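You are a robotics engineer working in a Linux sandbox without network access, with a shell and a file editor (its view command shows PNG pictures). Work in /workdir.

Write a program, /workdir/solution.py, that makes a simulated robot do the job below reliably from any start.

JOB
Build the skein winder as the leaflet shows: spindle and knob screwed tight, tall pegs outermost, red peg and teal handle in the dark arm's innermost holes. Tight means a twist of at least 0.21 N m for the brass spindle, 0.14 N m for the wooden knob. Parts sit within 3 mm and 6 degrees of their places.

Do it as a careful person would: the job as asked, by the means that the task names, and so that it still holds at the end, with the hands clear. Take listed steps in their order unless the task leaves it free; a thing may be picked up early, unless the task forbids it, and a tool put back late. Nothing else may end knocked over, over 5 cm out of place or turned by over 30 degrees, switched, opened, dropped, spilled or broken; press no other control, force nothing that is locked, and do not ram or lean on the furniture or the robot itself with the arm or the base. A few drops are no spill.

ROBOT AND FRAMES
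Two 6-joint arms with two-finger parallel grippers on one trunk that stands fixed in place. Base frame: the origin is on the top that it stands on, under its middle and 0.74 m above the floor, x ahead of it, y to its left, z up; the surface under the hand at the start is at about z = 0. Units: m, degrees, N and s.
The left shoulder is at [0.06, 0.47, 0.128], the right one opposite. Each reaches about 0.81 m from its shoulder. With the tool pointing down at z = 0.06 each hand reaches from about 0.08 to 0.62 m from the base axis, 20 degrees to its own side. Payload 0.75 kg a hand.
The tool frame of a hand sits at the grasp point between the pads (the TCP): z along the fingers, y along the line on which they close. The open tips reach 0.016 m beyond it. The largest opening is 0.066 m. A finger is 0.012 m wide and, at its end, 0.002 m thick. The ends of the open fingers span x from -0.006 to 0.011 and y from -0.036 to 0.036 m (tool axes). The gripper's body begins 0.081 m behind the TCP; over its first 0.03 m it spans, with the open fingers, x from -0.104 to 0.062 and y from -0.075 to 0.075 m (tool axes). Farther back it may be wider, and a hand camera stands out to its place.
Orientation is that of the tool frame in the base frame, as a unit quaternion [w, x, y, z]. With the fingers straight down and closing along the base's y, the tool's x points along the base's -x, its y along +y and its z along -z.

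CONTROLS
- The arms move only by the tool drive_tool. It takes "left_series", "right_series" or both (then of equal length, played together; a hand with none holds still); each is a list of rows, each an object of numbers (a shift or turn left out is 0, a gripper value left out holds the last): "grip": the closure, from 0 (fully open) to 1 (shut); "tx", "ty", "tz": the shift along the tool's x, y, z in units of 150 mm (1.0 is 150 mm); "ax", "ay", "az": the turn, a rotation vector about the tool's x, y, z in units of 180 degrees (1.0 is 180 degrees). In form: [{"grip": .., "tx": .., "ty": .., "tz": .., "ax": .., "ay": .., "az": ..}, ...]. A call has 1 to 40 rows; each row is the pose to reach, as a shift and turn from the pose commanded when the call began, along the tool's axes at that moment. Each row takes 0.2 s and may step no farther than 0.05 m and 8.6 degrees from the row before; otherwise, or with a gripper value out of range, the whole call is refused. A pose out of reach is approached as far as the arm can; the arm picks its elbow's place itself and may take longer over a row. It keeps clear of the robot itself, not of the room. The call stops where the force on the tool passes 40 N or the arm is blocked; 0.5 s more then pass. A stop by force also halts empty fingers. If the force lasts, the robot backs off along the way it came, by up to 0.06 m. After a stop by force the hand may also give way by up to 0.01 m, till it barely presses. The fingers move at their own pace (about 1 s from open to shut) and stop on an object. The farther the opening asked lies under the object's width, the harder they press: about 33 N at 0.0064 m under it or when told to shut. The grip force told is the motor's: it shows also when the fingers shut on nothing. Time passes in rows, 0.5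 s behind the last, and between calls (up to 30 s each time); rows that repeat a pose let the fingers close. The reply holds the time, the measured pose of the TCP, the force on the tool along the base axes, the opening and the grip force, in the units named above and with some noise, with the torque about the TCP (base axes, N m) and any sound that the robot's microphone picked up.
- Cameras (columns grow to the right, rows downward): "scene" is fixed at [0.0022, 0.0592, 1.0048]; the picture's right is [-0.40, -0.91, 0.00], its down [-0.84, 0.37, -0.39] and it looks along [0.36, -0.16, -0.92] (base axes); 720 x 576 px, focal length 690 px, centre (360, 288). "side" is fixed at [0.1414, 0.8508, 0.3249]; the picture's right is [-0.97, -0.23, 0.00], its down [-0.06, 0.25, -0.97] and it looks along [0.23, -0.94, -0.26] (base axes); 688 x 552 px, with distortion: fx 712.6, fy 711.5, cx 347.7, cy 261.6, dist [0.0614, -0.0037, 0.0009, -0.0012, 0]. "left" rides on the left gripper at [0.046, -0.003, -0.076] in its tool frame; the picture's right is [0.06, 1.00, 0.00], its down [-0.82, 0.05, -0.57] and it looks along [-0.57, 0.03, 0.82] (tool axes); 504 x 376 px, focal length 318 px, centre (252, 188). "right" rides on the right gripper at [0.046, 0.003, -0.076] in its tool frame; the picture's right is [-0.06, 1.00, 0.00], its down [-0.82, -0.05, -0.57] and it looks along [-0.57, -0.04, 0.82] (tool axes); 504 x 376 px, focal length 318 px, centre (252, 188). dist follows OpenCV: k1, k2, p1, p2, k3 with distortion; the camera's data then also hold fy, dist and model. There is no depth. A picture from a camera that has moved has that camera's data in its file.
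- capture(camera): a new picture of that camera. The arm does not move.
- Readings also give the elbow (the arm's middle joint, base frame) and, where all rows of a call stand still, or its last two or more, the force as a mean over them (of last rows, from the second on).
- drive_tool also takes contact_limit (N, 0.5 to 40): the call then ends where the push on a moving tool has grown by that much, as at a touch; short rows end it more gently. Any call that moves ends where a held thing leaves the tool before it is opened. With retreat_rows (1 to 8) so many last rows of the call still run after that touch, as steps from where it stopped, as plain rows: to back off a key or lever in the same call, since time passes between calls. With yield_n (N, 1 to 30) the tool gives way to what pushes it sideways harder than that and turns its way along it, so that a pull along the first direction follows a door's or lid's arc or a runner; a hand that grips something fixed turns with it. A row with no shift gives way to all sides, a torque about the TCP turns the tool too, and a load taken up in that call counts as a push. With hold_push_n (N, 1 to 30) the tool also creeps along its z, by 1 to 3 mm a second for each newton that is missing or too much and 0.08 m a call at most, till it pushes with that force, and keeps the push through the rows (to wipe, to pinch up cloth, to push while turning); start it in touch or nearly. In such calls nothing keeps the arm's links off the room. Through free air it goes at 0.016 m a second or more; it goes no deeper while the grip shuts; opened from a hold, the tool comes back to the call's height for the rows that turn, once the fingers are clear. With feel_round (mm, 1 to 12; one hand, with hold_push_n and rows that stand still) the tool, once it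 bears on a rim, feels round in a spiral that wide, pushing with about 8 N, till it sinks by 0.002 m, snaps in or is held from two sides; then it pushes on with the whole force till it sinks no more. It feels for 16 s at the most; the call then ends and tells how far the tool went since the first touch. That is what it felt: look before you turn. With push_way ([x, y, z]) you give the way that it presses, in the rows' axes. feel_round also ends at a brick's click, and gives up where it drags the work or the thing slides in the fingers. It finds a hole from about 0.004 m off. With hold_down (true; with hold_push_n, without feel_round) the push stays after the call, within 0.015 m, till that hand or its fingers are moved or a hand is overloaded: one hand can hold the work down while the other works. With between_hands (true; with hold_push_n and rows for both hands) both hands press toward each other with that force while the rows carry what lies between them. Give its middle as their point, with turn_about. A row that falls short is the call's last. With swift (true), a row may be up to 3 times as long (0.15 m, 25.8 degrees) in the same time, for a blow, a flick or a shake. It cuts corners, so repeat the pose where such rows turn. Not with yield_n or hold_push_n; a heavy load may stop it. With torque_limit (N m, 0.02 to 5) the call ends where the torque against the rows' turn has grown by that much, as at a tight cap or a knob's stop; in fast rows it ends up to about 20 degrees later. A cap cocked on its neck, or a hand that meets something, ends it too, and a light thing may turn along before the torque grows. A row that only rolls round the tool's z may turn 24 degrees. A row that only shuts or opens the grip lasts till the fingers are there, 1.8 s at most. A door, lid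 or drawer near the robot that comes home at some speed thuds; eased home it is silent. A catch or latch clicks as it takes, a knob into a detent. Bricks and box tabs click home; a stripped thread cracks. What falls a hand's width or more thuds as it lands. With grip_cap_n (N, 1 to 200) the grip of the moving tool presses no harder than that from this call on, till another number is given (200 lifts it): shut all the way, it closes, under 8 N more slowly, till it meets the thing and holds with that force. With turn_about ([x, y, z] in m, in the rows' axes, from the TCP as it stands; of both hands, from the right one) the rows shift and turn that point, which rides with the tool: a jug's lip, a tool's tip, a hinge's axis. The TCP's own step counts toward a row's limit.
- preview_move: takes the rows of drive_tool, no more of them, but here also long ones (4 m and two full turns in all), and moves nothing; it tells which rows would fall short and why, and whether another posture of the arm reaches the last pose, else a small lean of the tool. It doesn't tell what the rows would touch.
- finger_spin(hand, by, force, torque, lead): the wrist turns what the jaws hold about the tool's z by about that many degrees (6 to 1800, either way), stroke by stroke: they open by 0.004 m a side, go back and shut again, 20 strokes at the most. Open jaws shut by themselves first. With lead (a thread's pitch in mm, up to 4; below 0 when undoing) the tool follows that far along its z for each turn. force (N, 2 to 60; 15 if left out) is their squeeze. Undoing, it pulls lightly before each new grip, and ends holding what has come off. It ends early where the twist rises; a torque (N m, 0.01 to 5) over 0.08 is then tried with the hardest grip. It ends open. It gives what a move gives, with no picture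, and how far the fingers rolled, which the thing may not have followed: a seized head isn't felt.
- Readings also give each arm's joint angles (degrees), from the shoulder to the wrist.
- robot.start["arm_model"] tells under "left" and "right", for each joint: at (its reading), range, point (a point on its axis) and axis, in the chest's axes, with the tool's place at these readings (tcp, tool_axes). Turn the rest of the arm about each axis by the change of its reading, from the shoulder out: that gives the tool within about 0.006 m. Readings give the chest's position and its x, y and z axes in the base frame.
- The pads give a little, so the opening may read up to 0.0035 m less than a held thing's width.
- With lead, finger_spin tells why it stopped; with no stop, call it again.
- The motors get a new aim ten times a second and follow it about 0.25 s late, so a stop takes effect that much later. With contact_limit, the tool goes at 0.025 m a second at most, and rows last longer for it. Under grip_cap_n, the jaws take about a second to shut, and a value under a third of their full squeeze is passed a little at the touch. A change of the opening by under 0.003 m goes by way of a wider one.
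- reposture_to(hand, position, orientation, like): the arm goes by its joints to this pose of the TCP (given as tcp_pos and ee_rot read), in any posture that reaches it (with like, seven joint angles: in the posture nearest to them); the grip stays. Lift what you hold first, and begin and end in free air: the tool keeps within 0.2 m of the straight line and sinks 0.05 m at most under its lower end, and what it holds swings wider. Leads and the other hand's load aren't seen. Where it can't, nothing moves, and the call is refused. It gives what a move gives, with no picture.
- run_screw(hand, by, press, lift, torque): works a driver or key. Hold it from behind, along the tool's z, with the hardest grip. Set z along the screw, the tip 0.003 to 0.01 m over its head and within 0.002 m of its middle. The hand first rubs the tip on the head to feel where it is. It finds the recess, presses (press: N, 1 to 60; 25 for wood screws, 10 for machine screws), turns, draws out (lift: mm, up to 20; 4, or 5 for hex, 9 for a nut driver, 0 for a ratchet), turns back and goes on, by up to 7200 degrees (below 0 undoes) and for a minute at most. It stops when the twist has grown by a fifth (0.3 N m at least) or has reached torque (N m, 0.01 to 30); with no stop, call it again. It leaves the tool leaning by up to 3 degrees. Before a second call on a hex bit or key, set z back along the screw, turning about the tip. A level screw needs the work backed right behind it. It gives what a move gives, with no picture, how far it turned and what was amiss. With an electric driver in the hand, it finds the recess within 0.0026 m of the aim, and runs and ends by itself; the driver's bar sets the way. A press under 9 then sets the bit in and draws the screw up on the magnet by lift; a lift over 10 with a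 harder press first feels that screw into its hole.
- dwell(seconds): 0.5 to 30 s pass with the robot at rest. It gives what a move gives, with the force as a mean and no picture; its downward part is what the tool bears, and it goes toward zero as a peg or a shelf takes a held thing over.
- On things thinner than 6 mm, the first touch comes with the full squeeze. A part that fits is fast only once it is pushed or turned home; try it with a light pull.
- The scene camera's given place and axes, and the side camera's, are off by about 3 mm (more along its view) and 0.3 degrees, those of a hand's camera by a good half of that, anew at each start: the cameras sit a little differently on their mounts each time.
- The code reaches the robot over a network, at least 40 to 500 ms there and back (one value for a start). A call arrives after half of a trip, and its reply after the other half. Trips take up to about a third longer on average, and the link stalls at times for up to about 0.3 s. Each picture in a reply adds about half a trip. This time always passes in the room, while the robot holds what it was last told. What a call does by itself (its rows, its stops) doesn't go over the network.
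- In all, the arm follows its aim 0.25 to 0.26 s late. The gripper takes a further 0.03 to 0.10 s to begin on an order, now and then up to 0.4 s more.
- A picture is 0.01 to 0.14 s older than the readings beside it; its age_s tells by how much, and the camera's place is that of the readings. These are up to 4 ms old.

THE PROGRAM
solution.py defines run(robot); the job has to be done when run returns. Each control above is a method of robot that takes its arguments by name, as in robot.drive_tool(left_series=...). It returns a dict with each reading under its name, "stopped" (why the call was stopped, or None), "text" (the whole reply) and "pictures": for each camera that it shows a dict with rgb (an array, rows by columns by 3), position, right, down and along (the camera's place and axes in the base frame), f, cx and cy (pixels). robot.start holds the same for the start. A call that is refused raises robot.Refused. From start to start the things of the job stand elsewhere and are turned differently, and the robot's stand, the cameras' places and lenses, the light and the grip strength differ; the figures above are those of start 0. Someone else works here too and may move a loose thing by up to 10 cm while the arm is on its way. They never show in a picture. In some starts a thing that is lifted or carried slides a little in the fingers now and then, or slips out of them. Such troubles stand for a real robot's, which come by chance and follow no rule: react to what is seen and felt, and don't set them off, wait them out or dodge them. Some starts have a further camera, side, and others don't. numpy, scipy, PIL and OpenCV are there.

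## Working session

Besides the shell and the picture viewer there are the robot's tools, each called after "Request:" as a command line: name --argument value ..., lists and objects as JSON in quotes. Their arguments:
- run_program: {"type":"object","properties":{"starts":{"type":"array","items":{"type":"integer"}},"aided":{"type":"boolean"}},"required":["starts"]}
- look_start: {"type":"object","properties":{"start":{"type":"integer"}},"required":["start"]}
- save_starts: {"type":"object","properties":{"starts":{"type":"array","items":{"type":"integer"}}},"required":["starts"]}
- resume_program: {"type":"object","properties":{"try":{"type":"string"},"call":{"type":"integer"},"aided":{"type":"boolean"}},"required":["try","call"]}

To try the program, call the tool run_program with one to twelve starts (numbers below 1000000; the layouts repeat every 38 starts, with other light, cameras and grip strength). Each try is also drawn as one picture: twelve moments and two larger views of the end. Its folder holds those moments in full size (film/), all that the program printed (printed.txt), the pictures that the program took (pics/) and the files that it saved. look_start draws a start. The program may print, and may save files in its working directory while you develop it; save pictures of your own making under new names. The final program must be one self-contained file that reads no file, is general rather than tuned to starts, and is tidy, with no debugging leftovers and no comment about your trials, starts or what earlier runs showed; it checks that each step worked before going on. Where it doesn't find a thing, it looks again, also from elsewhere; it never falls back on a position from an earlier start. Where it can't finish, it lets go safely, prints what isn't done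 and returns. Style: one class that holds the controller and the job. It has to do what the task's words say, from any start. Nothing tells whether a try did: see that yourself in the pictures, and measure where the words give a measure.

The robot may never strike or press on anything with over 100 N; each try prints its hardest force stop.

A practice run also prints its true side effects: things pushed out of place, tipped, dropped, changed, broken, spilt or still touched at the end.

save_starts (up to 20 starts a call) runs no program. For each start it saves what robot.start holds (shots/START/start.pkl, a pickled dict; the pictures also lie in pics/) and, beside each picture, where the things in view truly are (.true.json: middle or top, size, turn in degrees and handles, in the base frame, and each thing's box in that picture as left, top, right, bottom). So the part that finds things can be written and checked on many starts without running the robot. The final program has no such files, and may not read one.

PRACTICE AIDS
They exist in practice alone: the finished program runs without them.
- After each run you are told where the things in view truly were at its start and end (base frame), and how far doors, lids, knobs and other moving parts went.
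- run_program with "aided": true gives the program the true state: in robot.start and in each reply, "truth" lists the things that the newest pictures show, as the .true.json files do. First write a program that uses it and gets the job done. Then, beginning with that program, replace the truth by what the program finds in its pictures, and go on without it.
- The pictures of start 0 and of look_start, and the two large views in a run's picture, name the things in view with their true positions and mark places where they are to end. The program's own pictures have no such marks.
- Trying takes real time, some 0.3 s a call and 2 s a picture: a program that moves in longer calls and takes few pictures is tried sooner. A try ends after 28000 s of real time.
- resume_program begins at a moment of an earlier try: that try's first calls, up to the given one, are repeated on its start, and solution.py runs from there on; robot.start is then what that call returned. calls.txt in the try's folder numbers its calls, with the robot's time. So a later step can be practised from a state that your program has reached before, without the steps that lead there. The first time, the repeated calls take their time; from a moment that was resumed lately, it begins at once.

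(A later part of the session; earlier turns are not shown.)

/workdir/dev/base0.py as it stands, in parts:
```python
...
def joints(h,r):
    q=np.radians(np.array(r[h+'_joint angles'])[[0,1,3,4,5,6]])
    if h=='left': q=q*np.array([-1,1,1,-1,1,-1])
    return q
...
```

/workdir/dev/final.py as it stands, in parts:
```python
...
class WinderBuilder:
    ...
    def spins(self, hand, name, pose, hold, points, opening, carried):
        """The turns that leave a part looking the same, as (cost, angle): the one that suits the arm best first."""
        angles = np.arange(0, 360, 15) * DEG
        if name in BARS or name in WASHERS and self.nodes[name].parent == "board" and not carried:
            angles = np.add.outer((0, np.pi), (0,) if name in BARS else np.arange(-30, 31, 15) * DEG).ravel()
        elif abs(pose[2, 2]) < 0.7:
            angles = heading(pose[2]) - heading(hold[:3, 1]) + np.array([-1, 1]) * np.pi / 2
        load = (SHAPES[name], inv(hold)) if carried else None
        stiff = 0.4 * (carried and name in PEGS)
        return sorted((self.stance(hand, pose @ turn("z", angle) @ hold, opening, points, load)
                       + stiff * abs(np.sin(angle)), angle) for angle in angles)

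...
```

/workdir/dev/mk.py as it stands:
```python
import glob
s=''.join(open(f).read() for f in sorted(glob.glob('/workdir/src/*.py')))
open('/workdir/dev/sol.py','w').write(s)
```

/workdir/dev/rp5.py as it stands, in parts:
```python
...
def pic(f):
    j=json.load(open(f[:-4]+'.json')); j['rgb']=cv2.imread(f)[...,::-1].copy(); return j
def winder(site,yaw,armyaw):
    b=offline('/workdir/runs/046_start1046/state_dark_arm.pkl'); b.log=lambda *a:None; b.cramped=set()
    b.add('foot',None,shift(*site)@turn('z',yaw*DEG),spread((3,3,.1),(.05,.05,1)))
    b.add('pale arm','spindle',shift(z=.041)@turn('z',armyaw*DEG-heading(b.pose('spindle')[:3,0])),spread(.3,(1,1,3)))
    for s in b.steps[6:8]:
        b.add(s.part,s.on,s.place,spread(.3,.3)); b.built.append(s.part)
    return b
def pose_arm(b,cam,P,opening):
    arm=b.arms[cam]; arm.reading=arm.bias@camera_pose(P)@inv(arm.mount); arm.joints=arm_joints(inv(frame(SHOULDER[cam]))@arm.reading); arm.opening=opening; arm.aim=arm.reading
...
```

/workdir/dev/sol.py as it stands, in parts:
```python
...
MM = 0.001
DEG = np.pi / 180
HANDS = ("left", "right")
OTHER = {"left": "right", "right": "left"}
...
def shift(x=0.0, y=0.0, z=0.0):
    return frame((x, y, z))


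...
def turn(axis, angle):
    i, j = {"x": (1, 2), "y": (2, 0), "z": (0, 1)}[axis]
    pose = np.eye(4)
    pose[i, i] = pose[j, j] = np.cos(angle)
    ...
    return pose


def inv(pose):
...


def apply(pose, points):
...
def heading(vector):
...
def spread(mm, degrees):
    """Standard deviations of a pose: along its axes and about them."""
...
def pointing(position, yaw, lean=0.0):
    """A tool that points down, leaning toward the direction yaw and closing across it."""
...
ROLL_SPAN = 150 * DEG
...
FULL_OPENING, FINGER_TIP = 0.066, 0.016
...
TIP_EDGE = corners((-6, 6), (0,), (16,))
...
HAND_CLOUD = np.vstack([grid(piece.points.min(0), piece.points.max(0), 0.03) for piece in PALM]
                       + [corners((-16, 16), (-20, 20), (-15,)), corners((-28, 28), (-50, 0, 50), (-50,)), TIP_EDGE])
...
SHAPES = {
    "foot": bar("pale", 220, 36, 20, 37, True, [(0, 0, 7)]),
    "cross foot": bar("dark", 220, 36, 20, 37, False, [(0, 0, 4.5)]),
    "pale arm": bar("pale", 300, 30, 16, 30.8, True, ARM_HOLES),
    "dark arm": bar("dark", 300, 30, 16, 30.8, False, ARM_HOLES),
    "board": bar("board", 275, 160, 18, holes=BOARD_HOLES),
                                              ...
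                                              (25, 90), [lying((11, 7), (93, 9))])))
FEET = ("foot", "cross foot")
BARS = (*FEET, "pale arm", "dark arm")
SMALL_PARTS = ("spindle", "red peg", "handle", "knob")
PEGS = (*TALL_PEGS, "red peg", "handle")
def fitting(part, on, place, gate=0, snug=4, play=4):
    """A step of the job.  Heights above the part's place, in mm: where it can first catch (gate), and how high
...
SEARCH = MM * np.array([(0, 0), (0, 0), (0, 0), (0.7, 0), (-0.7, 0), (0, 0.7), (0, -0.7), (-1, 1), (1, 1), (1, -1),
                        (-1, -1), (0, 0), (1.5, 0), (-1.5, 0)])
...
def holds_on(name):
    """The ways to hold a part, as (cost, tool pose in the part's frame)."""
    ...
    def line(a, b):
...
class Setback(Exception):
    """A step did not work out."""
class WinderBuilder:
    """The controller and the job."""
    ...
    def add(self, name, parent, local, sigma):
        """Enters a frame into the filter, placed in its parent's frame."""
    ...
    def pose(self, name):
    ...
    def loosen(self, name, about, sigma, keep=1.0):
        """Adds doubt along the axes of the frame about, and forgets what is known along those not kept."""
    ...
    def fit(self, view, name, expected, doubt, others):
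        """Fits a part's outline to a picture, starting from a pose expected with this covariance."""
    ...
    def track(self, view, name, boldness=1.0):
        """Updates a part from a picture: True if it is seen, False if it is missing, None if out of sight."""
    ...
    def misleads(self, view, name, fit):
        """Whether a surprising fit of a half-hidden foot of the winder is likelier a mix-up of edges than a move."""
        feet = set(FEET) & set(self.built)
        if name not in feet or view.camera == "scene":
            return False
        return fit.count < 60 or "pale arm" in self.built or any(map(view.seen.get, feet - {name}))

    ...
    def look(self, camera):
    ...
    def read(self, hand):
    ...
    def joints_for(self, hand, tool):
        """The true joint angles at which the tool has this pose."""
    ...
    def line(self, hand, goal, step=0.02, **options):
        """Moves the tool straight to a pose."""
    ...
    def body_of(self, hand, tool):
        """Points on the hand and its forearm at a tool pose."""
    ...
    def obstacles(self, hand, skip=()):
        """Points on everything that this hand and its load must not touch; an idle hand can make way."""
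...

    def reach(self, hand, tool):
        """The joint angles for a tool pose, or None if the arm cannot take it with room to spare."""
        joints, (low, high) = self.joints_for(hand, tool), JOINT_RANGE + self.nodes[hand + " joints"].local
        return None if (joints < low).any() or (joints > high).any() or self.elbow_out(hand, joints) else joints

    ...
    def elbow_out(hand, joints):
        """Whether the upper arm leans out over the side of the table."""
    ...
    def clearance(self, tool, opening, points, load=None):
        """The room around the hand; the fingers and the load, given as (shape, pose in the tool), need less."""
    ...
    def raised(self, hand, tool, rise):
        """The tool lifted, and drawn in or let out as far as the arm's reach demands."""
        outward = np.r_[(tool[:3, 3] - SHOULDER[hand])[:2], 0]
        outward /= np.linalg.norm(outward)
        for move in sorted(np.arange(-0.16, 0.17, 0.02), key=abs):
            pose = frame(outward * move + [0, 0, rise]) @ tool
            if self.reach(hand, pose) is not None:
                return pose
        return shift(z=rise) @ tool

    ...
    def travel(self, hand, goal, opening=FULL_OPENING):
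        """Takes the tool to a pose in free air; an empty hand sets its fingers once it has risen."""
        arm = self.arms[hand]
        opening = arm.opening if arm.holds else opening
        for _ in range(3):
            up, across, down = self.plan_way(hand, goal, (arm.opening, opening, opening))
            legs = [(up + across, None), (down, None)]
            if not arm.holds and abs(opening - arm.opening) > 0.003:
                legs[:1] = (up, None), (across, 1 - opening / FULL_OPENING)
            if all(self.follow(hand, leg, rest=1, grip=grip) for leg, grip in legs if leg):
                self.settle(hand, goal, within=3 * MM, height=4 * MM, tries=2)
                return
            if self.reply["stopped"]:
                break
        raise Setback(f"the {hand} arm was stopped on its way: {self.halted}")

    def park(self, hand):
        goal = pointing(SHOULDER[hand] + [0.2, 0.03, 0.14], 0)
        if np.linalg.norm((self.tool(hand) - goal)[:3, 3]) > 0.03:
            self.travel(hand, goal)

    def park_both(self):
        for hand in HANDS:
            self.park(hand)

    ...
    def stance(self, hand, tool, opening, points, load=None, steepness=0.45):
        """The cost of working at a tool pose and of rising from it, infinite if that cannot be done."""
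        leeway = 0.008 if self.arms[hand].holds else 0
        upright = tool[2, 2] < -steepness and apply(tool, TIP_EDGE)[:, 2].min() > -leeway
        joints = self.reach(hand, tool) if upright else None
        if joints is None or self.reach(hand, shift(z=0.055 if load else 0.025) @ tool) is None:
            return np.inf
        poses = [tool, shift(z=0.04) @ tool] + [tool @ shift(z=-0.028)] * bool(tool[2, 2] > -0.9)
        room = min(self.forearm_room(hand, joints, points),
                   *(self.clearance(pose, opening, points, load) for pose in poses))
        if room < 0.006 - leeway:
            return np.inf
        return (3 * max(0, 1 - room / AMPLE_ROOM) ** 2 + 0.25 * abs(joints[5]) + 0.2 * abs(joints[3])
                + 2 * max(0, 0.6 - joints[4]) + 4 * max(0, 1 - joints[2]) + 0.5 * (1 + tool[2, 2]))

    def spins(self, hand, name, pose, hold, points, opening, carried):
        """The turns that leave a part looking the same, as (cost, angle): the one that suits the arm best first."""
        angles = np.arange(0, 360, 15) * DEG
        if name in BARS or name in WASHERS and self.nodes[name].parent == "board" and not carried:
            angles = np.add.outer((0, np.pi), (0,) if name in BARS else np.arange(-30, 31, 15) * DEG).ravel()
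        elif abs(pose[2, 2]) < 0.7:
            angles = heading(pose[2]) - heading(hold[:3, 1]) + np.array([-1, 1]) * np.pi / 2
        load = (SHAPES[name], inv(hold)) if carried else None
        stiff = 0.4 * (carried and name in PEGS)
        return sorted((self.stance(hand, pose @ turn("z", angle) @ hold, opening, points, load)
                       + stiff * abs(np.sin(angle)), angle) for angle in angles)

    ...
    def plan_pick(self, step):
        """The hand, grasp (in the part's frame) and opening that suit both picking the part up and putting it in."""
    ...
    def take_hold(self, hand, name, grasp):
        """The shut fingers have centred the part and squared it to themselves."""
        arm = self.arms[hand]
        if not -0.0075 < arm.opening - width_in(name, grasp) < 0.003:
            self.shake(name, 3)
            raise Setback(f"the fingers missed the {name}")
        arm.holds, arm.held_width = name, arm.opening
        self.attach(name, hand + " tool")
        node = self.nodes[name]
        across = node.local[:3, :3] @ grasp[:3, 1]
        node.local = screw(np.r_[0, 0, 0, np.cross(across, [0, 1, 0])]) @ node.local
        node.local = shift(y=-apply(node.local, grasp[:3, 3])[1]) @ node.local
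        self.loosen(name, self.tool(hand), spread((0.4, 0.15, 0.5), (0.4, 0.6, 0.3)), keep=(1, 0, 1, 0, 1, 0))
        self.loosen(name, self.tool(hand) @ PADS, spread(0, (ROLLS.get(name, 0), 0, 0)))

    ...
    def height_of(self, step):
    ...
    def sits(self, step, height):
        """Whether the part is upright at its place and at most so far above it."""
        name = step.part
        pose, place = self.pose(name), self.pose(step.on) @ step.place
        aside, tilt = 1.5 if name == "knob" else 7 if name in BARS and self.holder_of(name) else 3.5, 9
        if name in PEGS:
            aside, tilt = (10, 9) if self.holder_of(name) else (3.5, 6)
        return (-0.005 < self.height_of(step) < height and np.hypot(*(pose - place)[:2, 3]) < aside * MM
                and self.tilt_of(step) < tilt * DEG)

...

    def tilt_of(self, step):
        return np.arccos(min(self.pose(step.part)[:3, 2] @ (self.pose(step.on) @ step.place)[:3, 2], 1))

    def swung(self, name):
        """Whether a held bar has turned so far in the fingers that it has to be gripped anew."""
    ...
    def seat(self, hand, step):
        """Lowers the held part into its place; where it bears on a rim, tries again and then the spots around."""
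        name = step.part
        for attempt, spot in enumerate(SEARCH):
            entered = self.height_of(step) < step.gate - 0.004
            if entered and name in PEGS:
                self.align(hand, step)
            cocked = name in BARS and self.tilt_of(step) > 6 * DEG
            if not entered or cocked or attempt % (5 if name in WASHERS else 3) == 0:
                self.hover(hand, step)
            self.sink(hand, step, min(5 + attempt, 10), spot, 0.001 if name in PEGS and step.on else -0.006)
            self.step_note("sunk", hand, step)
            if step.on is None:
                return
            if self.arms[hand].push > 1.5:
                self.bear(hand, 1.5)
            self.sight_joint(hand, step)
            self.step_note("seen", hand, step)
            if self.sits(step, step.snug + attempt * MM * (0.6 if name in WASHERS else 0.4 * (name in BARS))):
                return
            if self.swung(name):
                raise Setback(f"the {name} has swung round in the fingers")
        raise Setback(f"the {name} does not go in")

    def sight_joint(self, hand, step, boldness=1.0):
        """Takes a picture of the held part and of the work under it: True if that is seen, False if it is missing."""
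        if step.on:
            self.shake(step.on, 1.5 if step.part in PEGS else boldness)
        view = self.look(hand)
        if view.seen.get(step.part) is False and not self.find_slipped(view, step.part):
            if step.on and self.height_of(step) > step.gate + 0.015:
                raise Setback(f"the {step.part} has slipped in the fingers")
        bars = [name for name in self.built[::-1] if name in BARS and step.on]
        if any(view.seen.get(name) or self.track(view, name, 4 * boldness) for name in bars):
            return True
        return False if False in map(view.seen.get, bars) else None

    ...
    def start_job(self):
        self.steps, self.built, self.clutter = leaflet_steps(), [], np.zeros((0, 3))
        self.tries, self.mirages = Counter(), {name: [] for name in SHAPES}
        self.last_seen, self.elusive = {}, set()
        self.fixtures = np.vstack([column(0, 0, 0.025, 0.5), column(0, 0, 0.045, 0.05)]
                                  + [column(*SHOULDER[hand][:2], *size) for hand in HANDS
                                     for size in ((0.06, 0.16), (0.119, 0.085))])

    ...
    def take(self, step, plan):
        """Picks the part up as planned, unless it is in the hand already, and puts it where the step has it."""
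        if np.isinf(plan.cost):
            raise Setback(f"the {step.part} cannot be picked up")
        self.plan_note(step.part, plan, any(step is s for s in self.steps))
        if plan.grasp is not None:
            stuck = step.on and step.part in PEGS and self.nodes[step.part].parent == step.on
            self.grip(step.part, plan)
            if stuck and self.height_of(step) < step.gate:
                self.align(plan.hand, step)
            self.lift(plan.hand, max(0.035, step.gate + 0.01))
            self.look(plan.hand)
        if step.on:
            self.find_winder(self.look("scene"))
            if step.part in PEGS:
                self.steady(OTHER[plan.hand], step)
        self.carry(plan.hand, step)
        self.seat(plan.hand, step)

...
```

```bash
cd /workdir/dev; cat > fix47.py <<'EOF'
import glob
def sub(a,b):
    hits=[f for f in glob.glob('/workdir/src/*.py') if a in open(f).read()]
    assert len(hits)==1 and open(hits[0]).read().count(a)==1,(a,hits)
    s=open(hits[0]).read(); open(hits[0],'w').write(s.replace(a,b))
sub('''FEET = ("foot", "cross foot")
BARS = (*FEET, "pale arm", "dark arm")''','''FEET, ARMS = ("foot", "cross foot"), ("pale arm", "dark arm")
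BARS = (*FEET, *ARMS)''')
sub('''half-hidden foot of the winder is likelier a mix-up of edges than a move."""
        feet = set(FEET) & set(self.built)
        if name not in feet or view.camera == "scene":
            return False
        return fit.count < 60 or "pale arm" in self.built or any(map(view.seen.get, feet - {name}))''','''half-hidden bar of the winder is likelier a mix-up of edges than a move."""
        pair = set(FEET if name in FEET else ARMS) & set(self.built)
        if name not in pair or view.camera == "scene":
            return False
        return any(map(view.seen.get, pair - {name})) or name in FEET and (fit.count < 60 or "pale arm" in self.built)''')
sub('''        bars = [name for name in self.built[::-1] if name in BARS and step.on]
        if any(view.seen.get(name) or self.track(view, name, 4 * boldness) for name in bars):
            return True
''','''        bars = sorted((name for name in self.built[::-1] if name in BARS and step.on), key=lambda name: name != step.on)
        for pair in ([name for name in bars if name in names] for names in (ARMS, FEET)):
            if any(map(view.seen.get, pair)) or any(self.track(view, name, 4 * boldness) for name in pair):
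                return True
''')
sub('''    def reach(self, hand, tool):
        """The joint angles for a tool pose, or None if the arm cannot take it with room to spare."""''','''    def reach(self, hand, tool, count=6):
        """The joint angles for a tool pose, or None if the first count joints cannot take it with room to spare."""''')
sub('''        return None if (joints < low).any() or (joints > high).any() or self.elbow_out(hand, joints) else joints''',
'''        return None if ((joints < low) | (joints > high))[:count].any() or self.elbow_out(hand, joints) else joints''')
sub('''            if self.reach(hand, pose) is not None:
                return pose''','''            if self.reach(hand, pose, 5) is not None:
                return pose''')
sub('''            if self.reply["stopped"]:
                break
        raise Setback(f"the {hand} arm was stopped on its way: {self.halted}")
''','''            if self.reply["stopped"]:
                break
            self.draw_back(hand)
        raise Setback(f"the {hand} arm was stopped on its way: {self.halted}")

    def draw_back(self, hand):
        """Moves a hand level away from the other one, if it is so near that the robot refuses other moves."""
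        tool, other = self.tool(hand), self.tool(OTHER[hand])
        if cKDTree(self.body_of(OTHER[hand], other)).query(apply(tool, HAND_CLOUD))[0].min() < 0.025:
            away = (tool - other)[:2, 3]
            self.line(hand, shift(*0.025 * away / np.linalg.norm(away)) @ tool, step=0.005)
''')
sub('''        upright = tool[2, 2] < -steepness and apply(tool, TIP_EDGE)[:, 2].min() > -leeway
''','''        lower_tip = apply(tool, TIP_EDGE)[:, 2].min() - max(opening / 2 * abs(tool[2, 1]) - 0.002, 0)
        upright = tool[2, 2] < -steepness and lower_tip > -leeway
''')
sub('''+ 2 * max(0, 0.6 - joints[4]) + 4 * max(0, 1 - joints[2]) + 0.5 * (1 + tool[2, 2]))''',
'''+ 2 * max(0, 0.6 - joints[4]) + 4 * max(0, 1 - joints[2]) + 3 * max(0, abs(joints[5]) - ROLL_SPAN)
                + 0.5 * (1 + tool[2, 2]))''')
sub('''            angles = heading(pose[2]) - heading(hold[:3, 1]) + np.array([-1, 1]) * np.pi / 2
''','''            sideways = np.add.outer((-90, 90), (0, -22, 22) if name in self.cramped else (0,)).ravel() * DEG
            angles = heading(pose[2]) - heading(hold[:3, 1]) + sideways
''')
sub('''self.last_seen, self.elusive = {}, set()''','''self.last_seen, self.elusive, self.cramped = {}, set(), set()''')
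sub('''        if np.isinf(plan.cost):
            raise Setback(f"the {step.part} cannot be picked up")''','''        if np.isinf(plan.cost):
            self.cramped.add(step.part)
            raise Setback(f"the {step.part} cannot be picked up")''')
sub('''        arm.holds, arm.held_width = name, arm.opening
''','''        arm.holds, arm.held_width = name, arm.opening
        self.cramped.discard(name)
''')
sub('''        name = step.part
        for attempt, spot in enumerate(SEARCH):
            entered = self.height_of(step) < step.gate - 0.004
''','''        name, held = step.part, self.nodes[step.part].local[:3, 2].copy()
        for attempt, spot in enumerate(SEARCH):
            entered = self.height_of(step) < step.gate - 0.004 and self.miss_of(step) < 0.01
''')
sub('''            if self.swung(name):
                raise Setback(f"the {name} has swung''','''            if self.swung(name) or name in PEGS and held @ self.nodes[name].local[:3, 2] < np.cos(18 * DEG):
                raise Setback(f"the {name} has swung''')
sub('''    def tilt_of(self, step):''','''    def miss_of(self, step):
        return np.hypot(*(self.pose(step.part) - self.pose(step.on) @ step.place)[:2, 3])

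    def tilt_of(self, step):''')
sub('''        pose, place = self.pose(name), self.pose(step.on) @ step.place
        aside, tilt = 1.5''','''        aside, tilt = 1.5''')
sub('''        return (-0.005 < self.height_of(step) < height and np.hypot(*(pose - place)[:2, 3]) < aside * MM
                and self.tilt_of(step) < tilt * DEG)''','''        return -0.005 < self.height_of(step) < height and self.miss_of(step) < aside * MM and self.tilt_of(step) < tilt * DEG''' if 0 else '''        return (-0.005 < self.height_of(step) < height and self.miss_of(step) < aside * MM
                and self.tilt_of(step) < tilt * DEG)''')
EOF
python3 fix47.py && python3 tidy.py
cat > rp6.py <<'EOF'
from rp5 import *
import sys
if sys.argv[1] in ('new','old'):
    if sys.argv[1]=='old':
        import final_047
        for m in ('sight_joint','misleads'): setattr(WinderBuilder,m,getattr(final_047.WinderBuilder,m))
    d='/workdir/runs/047_start1098/pics/'
    b=winder((.262,-.028),float(sys.argv[2]),122)
    step=b.steps[8]; step.on,step.place='pale arm',shift(.135,0,.005)
    ot=b.track; out=[]
    def tr(view,name,bold=1.0):
        h=heading(b.pose('pale arm')[:3,0]); r=ot(view,name,bold); f=getattr(view,'fits',{}).get(name)
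        if f and name in ARMS: out.append('%s x%g %s sc%.2f n%d dyaw%.1f'%(name,bold,r,f.score,f.count,(heading(b.pose('pale arm')[:3,0])-h)/DEG))
        return r
    b.track=tr; b.look=lambda c:WinderBuilder.look(b,c)
    for k,n in enumerate(['917_right','917_right','919_right']):
        P=pic(d+n+'.png'); b.robot.capture=lambda camera:{'pictures':{camera:P}}
        pose_arm(b,'right',P,.013)
        if k==0:
            b.add('tall peg 1','right tool',inv(pointing((0,0,.052),0,-12*DEG)@shift(z=.007-FINGER_TIP)),spread(2,2)); b.arms['right'].holds='tall peg 1'
            b.loosen('right tool',b.tool('right'),spread(8,1))
        r=b.sight_joint('right',step); out.append('-> %s %s |'%(r,((b.pose('tall peg 1')-b.pose(step.on)@step.place)[:3,3]/MM).round(1)))
    print(sys.argv[1:],*out,sep='; ')
elif sys.argv[1]=='lift':
    b=winder((.283,-.034),-2,105); d='/workdir/runs/047_start1088/pics/'
    pose_arm(b,'right',pic(d+'1232_right.png'),.04); T=b.tool('right')
    print('lift',(b.joints_for('right',T)/DEG).round(),((b.raised('right',T,.035)-T)[:3,3]/MM).round())
    b.line=lambda hand,goal,**k:print('draw back',((goal-b.tool(hand))[:3,3]/MM).round())
    pose_arm(b,'right',pic(d+'1235_right.png'),.04); pose_arm(b,'left',pic(d+'1143_left.png'),.003); b.draw_back('right')
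else:
    b=winder((.258,-.054),-29,129); b.clutter=np.zeros((0,3)); b.add('board',None,shift(.361,-.305)@turn('z',-1*DEG),spread(1,1))
    for s in b.steps[8:]:
        b.add(s.part,s.on,s.place,spread(.3,.3)); b.built.append(s.part)
    b.built.remove('red peg'); step=b.steps[12]
    b.add('red peg',None,shift(.363,-.018)@turn('z',(214+float(sys.argv[2]))*DEG)@shift(-.024)@SHAPES['red peg'].rests[1],spread(1,1))
    for c in (set(),{'red peg'}):
        b.cramped=c; t=time.time(); p=b.plan_pick(fitting('red peg',None,b.pose('red peg')))
        print('cramped',sys.argv[2],c,p.cost,getattr(p,'hand',''),(b.pose('red peg')@p.grasp)[:3,2].round(2) if np.isfinite(p.cost) else '','%.1fs'%(time.time()-t))
EOF
export OMP_NUM_THREADS=1 OPENBLAS_NUM_THREADS=1; for a in "old 18" "new 18" "lift" "red 0" "red 180"; do timeout 45 python3 rp6.py $a 2>&1 | tail -4 & done; wait
```

```text
2241 lines
lift [ 78.  16.  84.  -6.  91. 174.] [-0. -0. 35.]
draw back [ -7. -24.   0.]
cramped 180 set() inf   0.1s
cramped 180 {'red peg'} inf   0.3s
cramped 0 set() inf   0.2s
cramped 0 {'red peg'} inf   0.4s
    r=b.sight_joint('right',step); out.append('-> %s %s |'%(r,((b.pose('tall peg 1')-b.pose(step.on)@step.place)[:3,3]/MM).round(1)))
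  File "/workdir/dev/sol.py", line 1629, in sight_joint
    raise Setback(f"the {step.part} has slipped in the fingers")
sol.Setback: the tall peg 1 has slipped in the fingers
    r=b.sight_joint('right',step); out.append('-> %s %s |'%(r,((b.pose('tall peg 1')-b.pose(step.on)@step.place)[:3,3]/MM).round(1)))
  File "/workdir/dev/final_047.py", line 1605, in sight_joint
    raise Setback(f"the {step.part} has slipped in the fingers")
final_047.Setback: the tall peg 1 has slipped in the fingers
```

```bash
cd /workdir/dev; python3 - <<'EOF'
s=open('rp6.py').read()
s=s.replace("        r=b.sight_joint('right',step); out","        try: r=b.sight_joint('right',step)\n        except Exception as e: r=str(e)[-20:]\n        out").replace("0,-12*DEG)","0,float(sys.argv[3])*DEG)")
s+='''
    pose=b.pose('red peg'); pts=b.obstacles('right',['red peg']); res=[]
    for roll in (0,22,-22,35,-35,48,-48):
        best=(-1,)
        for cost,hold in holds_on('red peg'):
            for w in (-90,90):
                T=pose@turn('z',heading(pose[2])-heading(hold[:3,1])+(w+roll)*DEG)@hold
                if T[2,2]>-.45: continue
                tip=apply(T,TIP_EDGE)[:,2].min()-.0135*abs(T[2,1])
                room=min(b.clearance(p,.027,pts) for p in [T,shift(z=.04)@T]+[T@shift(z=-.028)]*bool(T[2,2]>-.9))
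                if tip>-.006: best=max(best,(round(room/MM,1),round(tip/MM,1),T[:3,2].round(2).tolist(),[b.reach(h,T) is not None for h in HANDS]),key=lambda x:x[0] if x[0]!=-1 else -99)
        print(roll,best)
'''
open('rp6.py','w').write(s)
EOF
export OMP_NUM_THREADS=1 OPENBLAS_NUM_THREADS=1; for a in "old 18 0" "new 18 0" "old 18 -24" "new 18 -24" "red 0"; do timeout 30 python3 rp6.py $a 2>&1 | tail -9 & done; wait
```

```text
['new', '18', '0']; pale arm x1 True sc0.89 n169 dyaw-2.8; dark arm x1 True sc0.69 n55 dyaw-0.1; -> True [ 0.7  3.9 36.5] |; pale arm x1 True sc0.93 n163 dyaw0.1; dark arm x1 True sc0.67 n55 dyaw-0.2; -> True [-0.4  3.1 39.6] |; pale arm x1 True sc0.90 n188 dyaw-0.1; dark arm x1 True sc0.77 n20 dyaw0.0; -> True [ 2.8  3.1 18.1] |
['old', '18', '0']; pale arm x1 True sc0.89 n169 dyaw-2.8; dark arm x1 True sc0.69 n55 dyaw-0.1; -> True [ 0.7  3.9 36.5] |; pale arm x1 True sc0.93 n163 dyaw0.1; dark arm x1 True sc0.67 n55 dyaw-0.2; -> True [-0.4  3.1 39.6] |; pale arm x1 True sc0.90 n188 dyaw-0.1; dark arm x1 True sc0.77 n20 dyaw0.0; -> True [ 2.8  3.1 18.1] |
cramped 0 set() inf   0.4s
cramped 0 {'red peg'} inf   0.6s
0 (np.float64(2.2), np.float64(-1.2), [0.19, 0.13, -0.97], [True, True])
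22 (np.float64(-12.6), np.float64(-0.9), [0.4, -0.16, -0.9], [True, True])
-22 (np.float64(2.3), np.float64(-0.9), [-0.0, 0.43, -0.9], [False, False])
35 (np.float64(-6.0), np.float64(-3.0), [0.51, -0.32, -0.8], [True, True])
-35 (np.float64(15.0), np.float64(-3.0), [-0.46, 0.38, -0.8], [False, True])
48 (np.float64(-3.5), np.float64(-3.8), [0.46, -0.58, -0.67], [False, False])
-48 (np.float64(3.7), np.float64(-3.8), [-0.37, 0.64, -0.67], [False, True])
['new', '18', '-24']; pale arm x1 True sc0.89 n171 dyaw-2.8; dark arm x1 True sc0.69 n54 dyaw-0.0; -> True [-0.4  3.  39.5] |; pale arm x1 True sc0.93 n165 dyaw0.0; dark arm x1 True sc0.70 n55 dyaw-0.2; -> True [-0.4  3.1 39.6] |; pale arm x1 True sc0.91 n187 dyaw-0.0; dark arm x1 True sc0.77 n20 dyaw0.0; -> True [ 2.8  3.  18.1] |
['old', '18', '-24']; pale arm x1 True sc0.89 n171 dyaw-2.8; dark arm x1 True sc0.69 n54 dyaw-0.0; -> True [-0.4  3.  39.5] |; pale arm x1 True sc0.93 n165 dyaw0.0; dark arm x1 True sc0.70 n55 dyaw-0.2; -> True [-0.4  3.1 39.6] |; pale arm x1 True sc0.91 n187 dyaw-0.0; dark arm x1 True sc0.77 n20 dyaw0.0; -> True [ 2.8  3.  18.1] |
```

```bash
cd /workdir/dev; python3 - <<'EOF'
exec(open('fix47.py').read().split("sub('''FEET")[0])
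sub("(0, -22, 22) if name in self.cramped","(0, -22, 22, -35, 35) if name in self.cramped")
sub("abs(tool[2, 1]) - 0.002, 0)","abs(tool[2, 1]) - 0.004, 0)")
sub('''        """The turns that leave a part looking the same, as (cost, angle): the one that suits the arm best first."""
''','''        """The turns that leave a part looking the same, as (cost, angle): the one that suits the arm best first.

        A lying part is taken with level fingertips, unless there is no room for that."""
''')
s=open('rp6.py').read()
s=s.replace("    print(sys.argv[1:],*out,sep='; ')","    out.clear(); v=b.look('right'); v.seen['dark arm']=None; b.track(v,'dark arm',4); print(sys.argv[1:],*out,sep='; ')").split("\n    pose=b.pose('red peg')")[0]
open('rp6.py','w').write(s)
EOF
python3 tidy.py; export OMP_NUM_THREADS=1 OPENBLAS_NUM_THREADS=1; for a in "old 18 0" "new 18 0" "old 10 0" "new 10 0" "old 28 0" "new 28 0" "red 0"; do timeout 20 python3 rp6.py $a 2>&1 | tail -3 & done; wait; diff final.py final_047.py | grep '^<'; awk 'length>120' final.py; cp final.py final_048.py; cp final.py ../solution.py; cd ..; python3 -c "import solution; print(solution.run)"
```

```text
2243 lines
cramped 0 set() inf   0.5s
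cramped 0 {'red peg'} 7.721246942053563 right [-0.46  0.38 -0.8 ] 1.4s
['new', '10', '0']; pale arm x1 True sc0.91 n187 dyaw-0.0; dark arm x1 True sc0.77 n20 dyaw0.0; dark arm x4 None sc0.79 n73 dyaw0.0
['new', '28', '0']; pale arm x1 True sc0.91 n190 dyaw-0.0; dark arm x1 True sc0.77 n20 dyaw0.0; dark arm x4 None sc0.73 n39 dyaw0.0
['new', '18', '0']; pale arm x1 True sc0.91 n187 dyaw-0.0; dark arm x1 True sc0.77 n20 dyaw0.0; dark arm x4 None sc0.71 n41 dyaw0.0
['old', '18', '0']; pale arm x1 True sc0.91 n187 dyaw-0.0; dark arm x1 True sc0.77 n20 dyaw0.0; dark arm x4 True sc0.71 n41 dyaw-8.9
['old', '10', '0']; pale arm x1 True sc0.91 n187 dyaw-0.0; dark arm x1 True sc0.77 n20 dyaw0.0; dark arm x4 True sc0.79 n73 dyaw-11.7
['old', '28', '0']; pale arm x1 True sc0.91 n190 dyaw-0.0; dark arm x1 True sc0.77 n20 dyaw0.0; dark arm x4 None sc0.73 n39 dyaw0.0
< FEET, ARMS = ("foot", "cross foot"), ("pale arm", "dark arm")
< BARS = (*FEET, *ARMS)
<         """Whether a surprising fit of a half-hidden bar of the winder is likelier a mix-up of edges than a move."""
<         pair = set(FEET if name in FEET else ARMS) & set(self.built)
<         if name not in pair or view.camera == "scene":
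<         return any(map(view.seen.get, pair - {name})) or name in FEET and (fit.count < 60 or "pale arm" in self.built)
<     def reach(self, hand, tool, count=6):
<         """The joint angles for a tool pose, or None if the first count joints cannot take it with room to spare."""
<         return None if ((joints < low) | (joints > high))[:count].any() or self.elbow_out(hand, joints) else joints
<             if self.reach(hand, pose, 5) is not None:
<             self.draw_back(hand)
<     def draw_back(self, hand):
<         """Moves a hand level away from the other one, if it is so near that the robot refuses other moves."""
<         tool, other = self.tool(hand), self.tool(OTHER[hand])
<         if cKDTree(self.body_of(OTHER[hand], other)).query(apply(tool, HAND_CLOUD))[0].min() < 0.025:
<             away = (tool - other)[:2, 3]
<             self.line(hand, shift(*0.025 * away / np.linalg.norm(away)) @ tool, step=0.005)
< 
<         lower_tip = apply(tool, TIP_EDGE)[:, 2].min() - max(opening / 2 * abs(tool[2, 1]) - 0.004, 0)
<         upright = tool[2, 2] < -steepness and lower_tip > -leeway
<                 + 2 * max(0, 0.6 - joints[4]) + 4 * max(0, 1 - joints[2]) + 3 * max(0, abs(joints[5]) - ROLL_SPAN)
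<                 + 0.5 * (1 + tool[2, 2]))
<         """The turns that leave a part looking the same, as (cost, angle): the one that suits the arm best first.
< 
<         A lying part is taken with level fingertips, unless there is no room for that."""
<             sideways = np.add.outer((-90, 90), (0, -22, 22, -35, 35) if name in self.cramped else (0,)).ravel() * DEG
<             angles = heading(pose[2]) - heading(hold[:3, 1]) + sideways
<         self.cramped.discard(name)
<         return (-0.005 < self.height_of(step) < height and self.miss_of(step) < aside * MM
<     def miss_of(self, step):
<         return np.hypot(*(self.pose(step.part) - self.pose(step.on) @ step.place)[:2, 3])
< 
<         name, held = step.part, self.nodes[step.part].local[:3, 2].copy()
<             entered = self.height_of(step) < step.gate - 0.004 and self.miss_of(step) < 0.01
<             if self.swung(name) or name in PEGS and held @ self.nodes[name].local[:3, 2] < np.cos(18 * DEG):
<         bars = sorted((name for name in self.built[::-1] if name in BARS and step.on), key=lambda name: name != step.on)
<         for pair in ([name for name in bars if name in names] for names in (ARMS, FEET)):
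<             if any(map(view.seen.get, pair)) or any(self.track(view, name, 4 * boldness) for name in pair):
<                 return True
<         self.last_seen, self.elusive, self.cramped = {}, set(), set()
<             self.cramped.add(step.part)
<function run at 0x7f5c97014b80>
```

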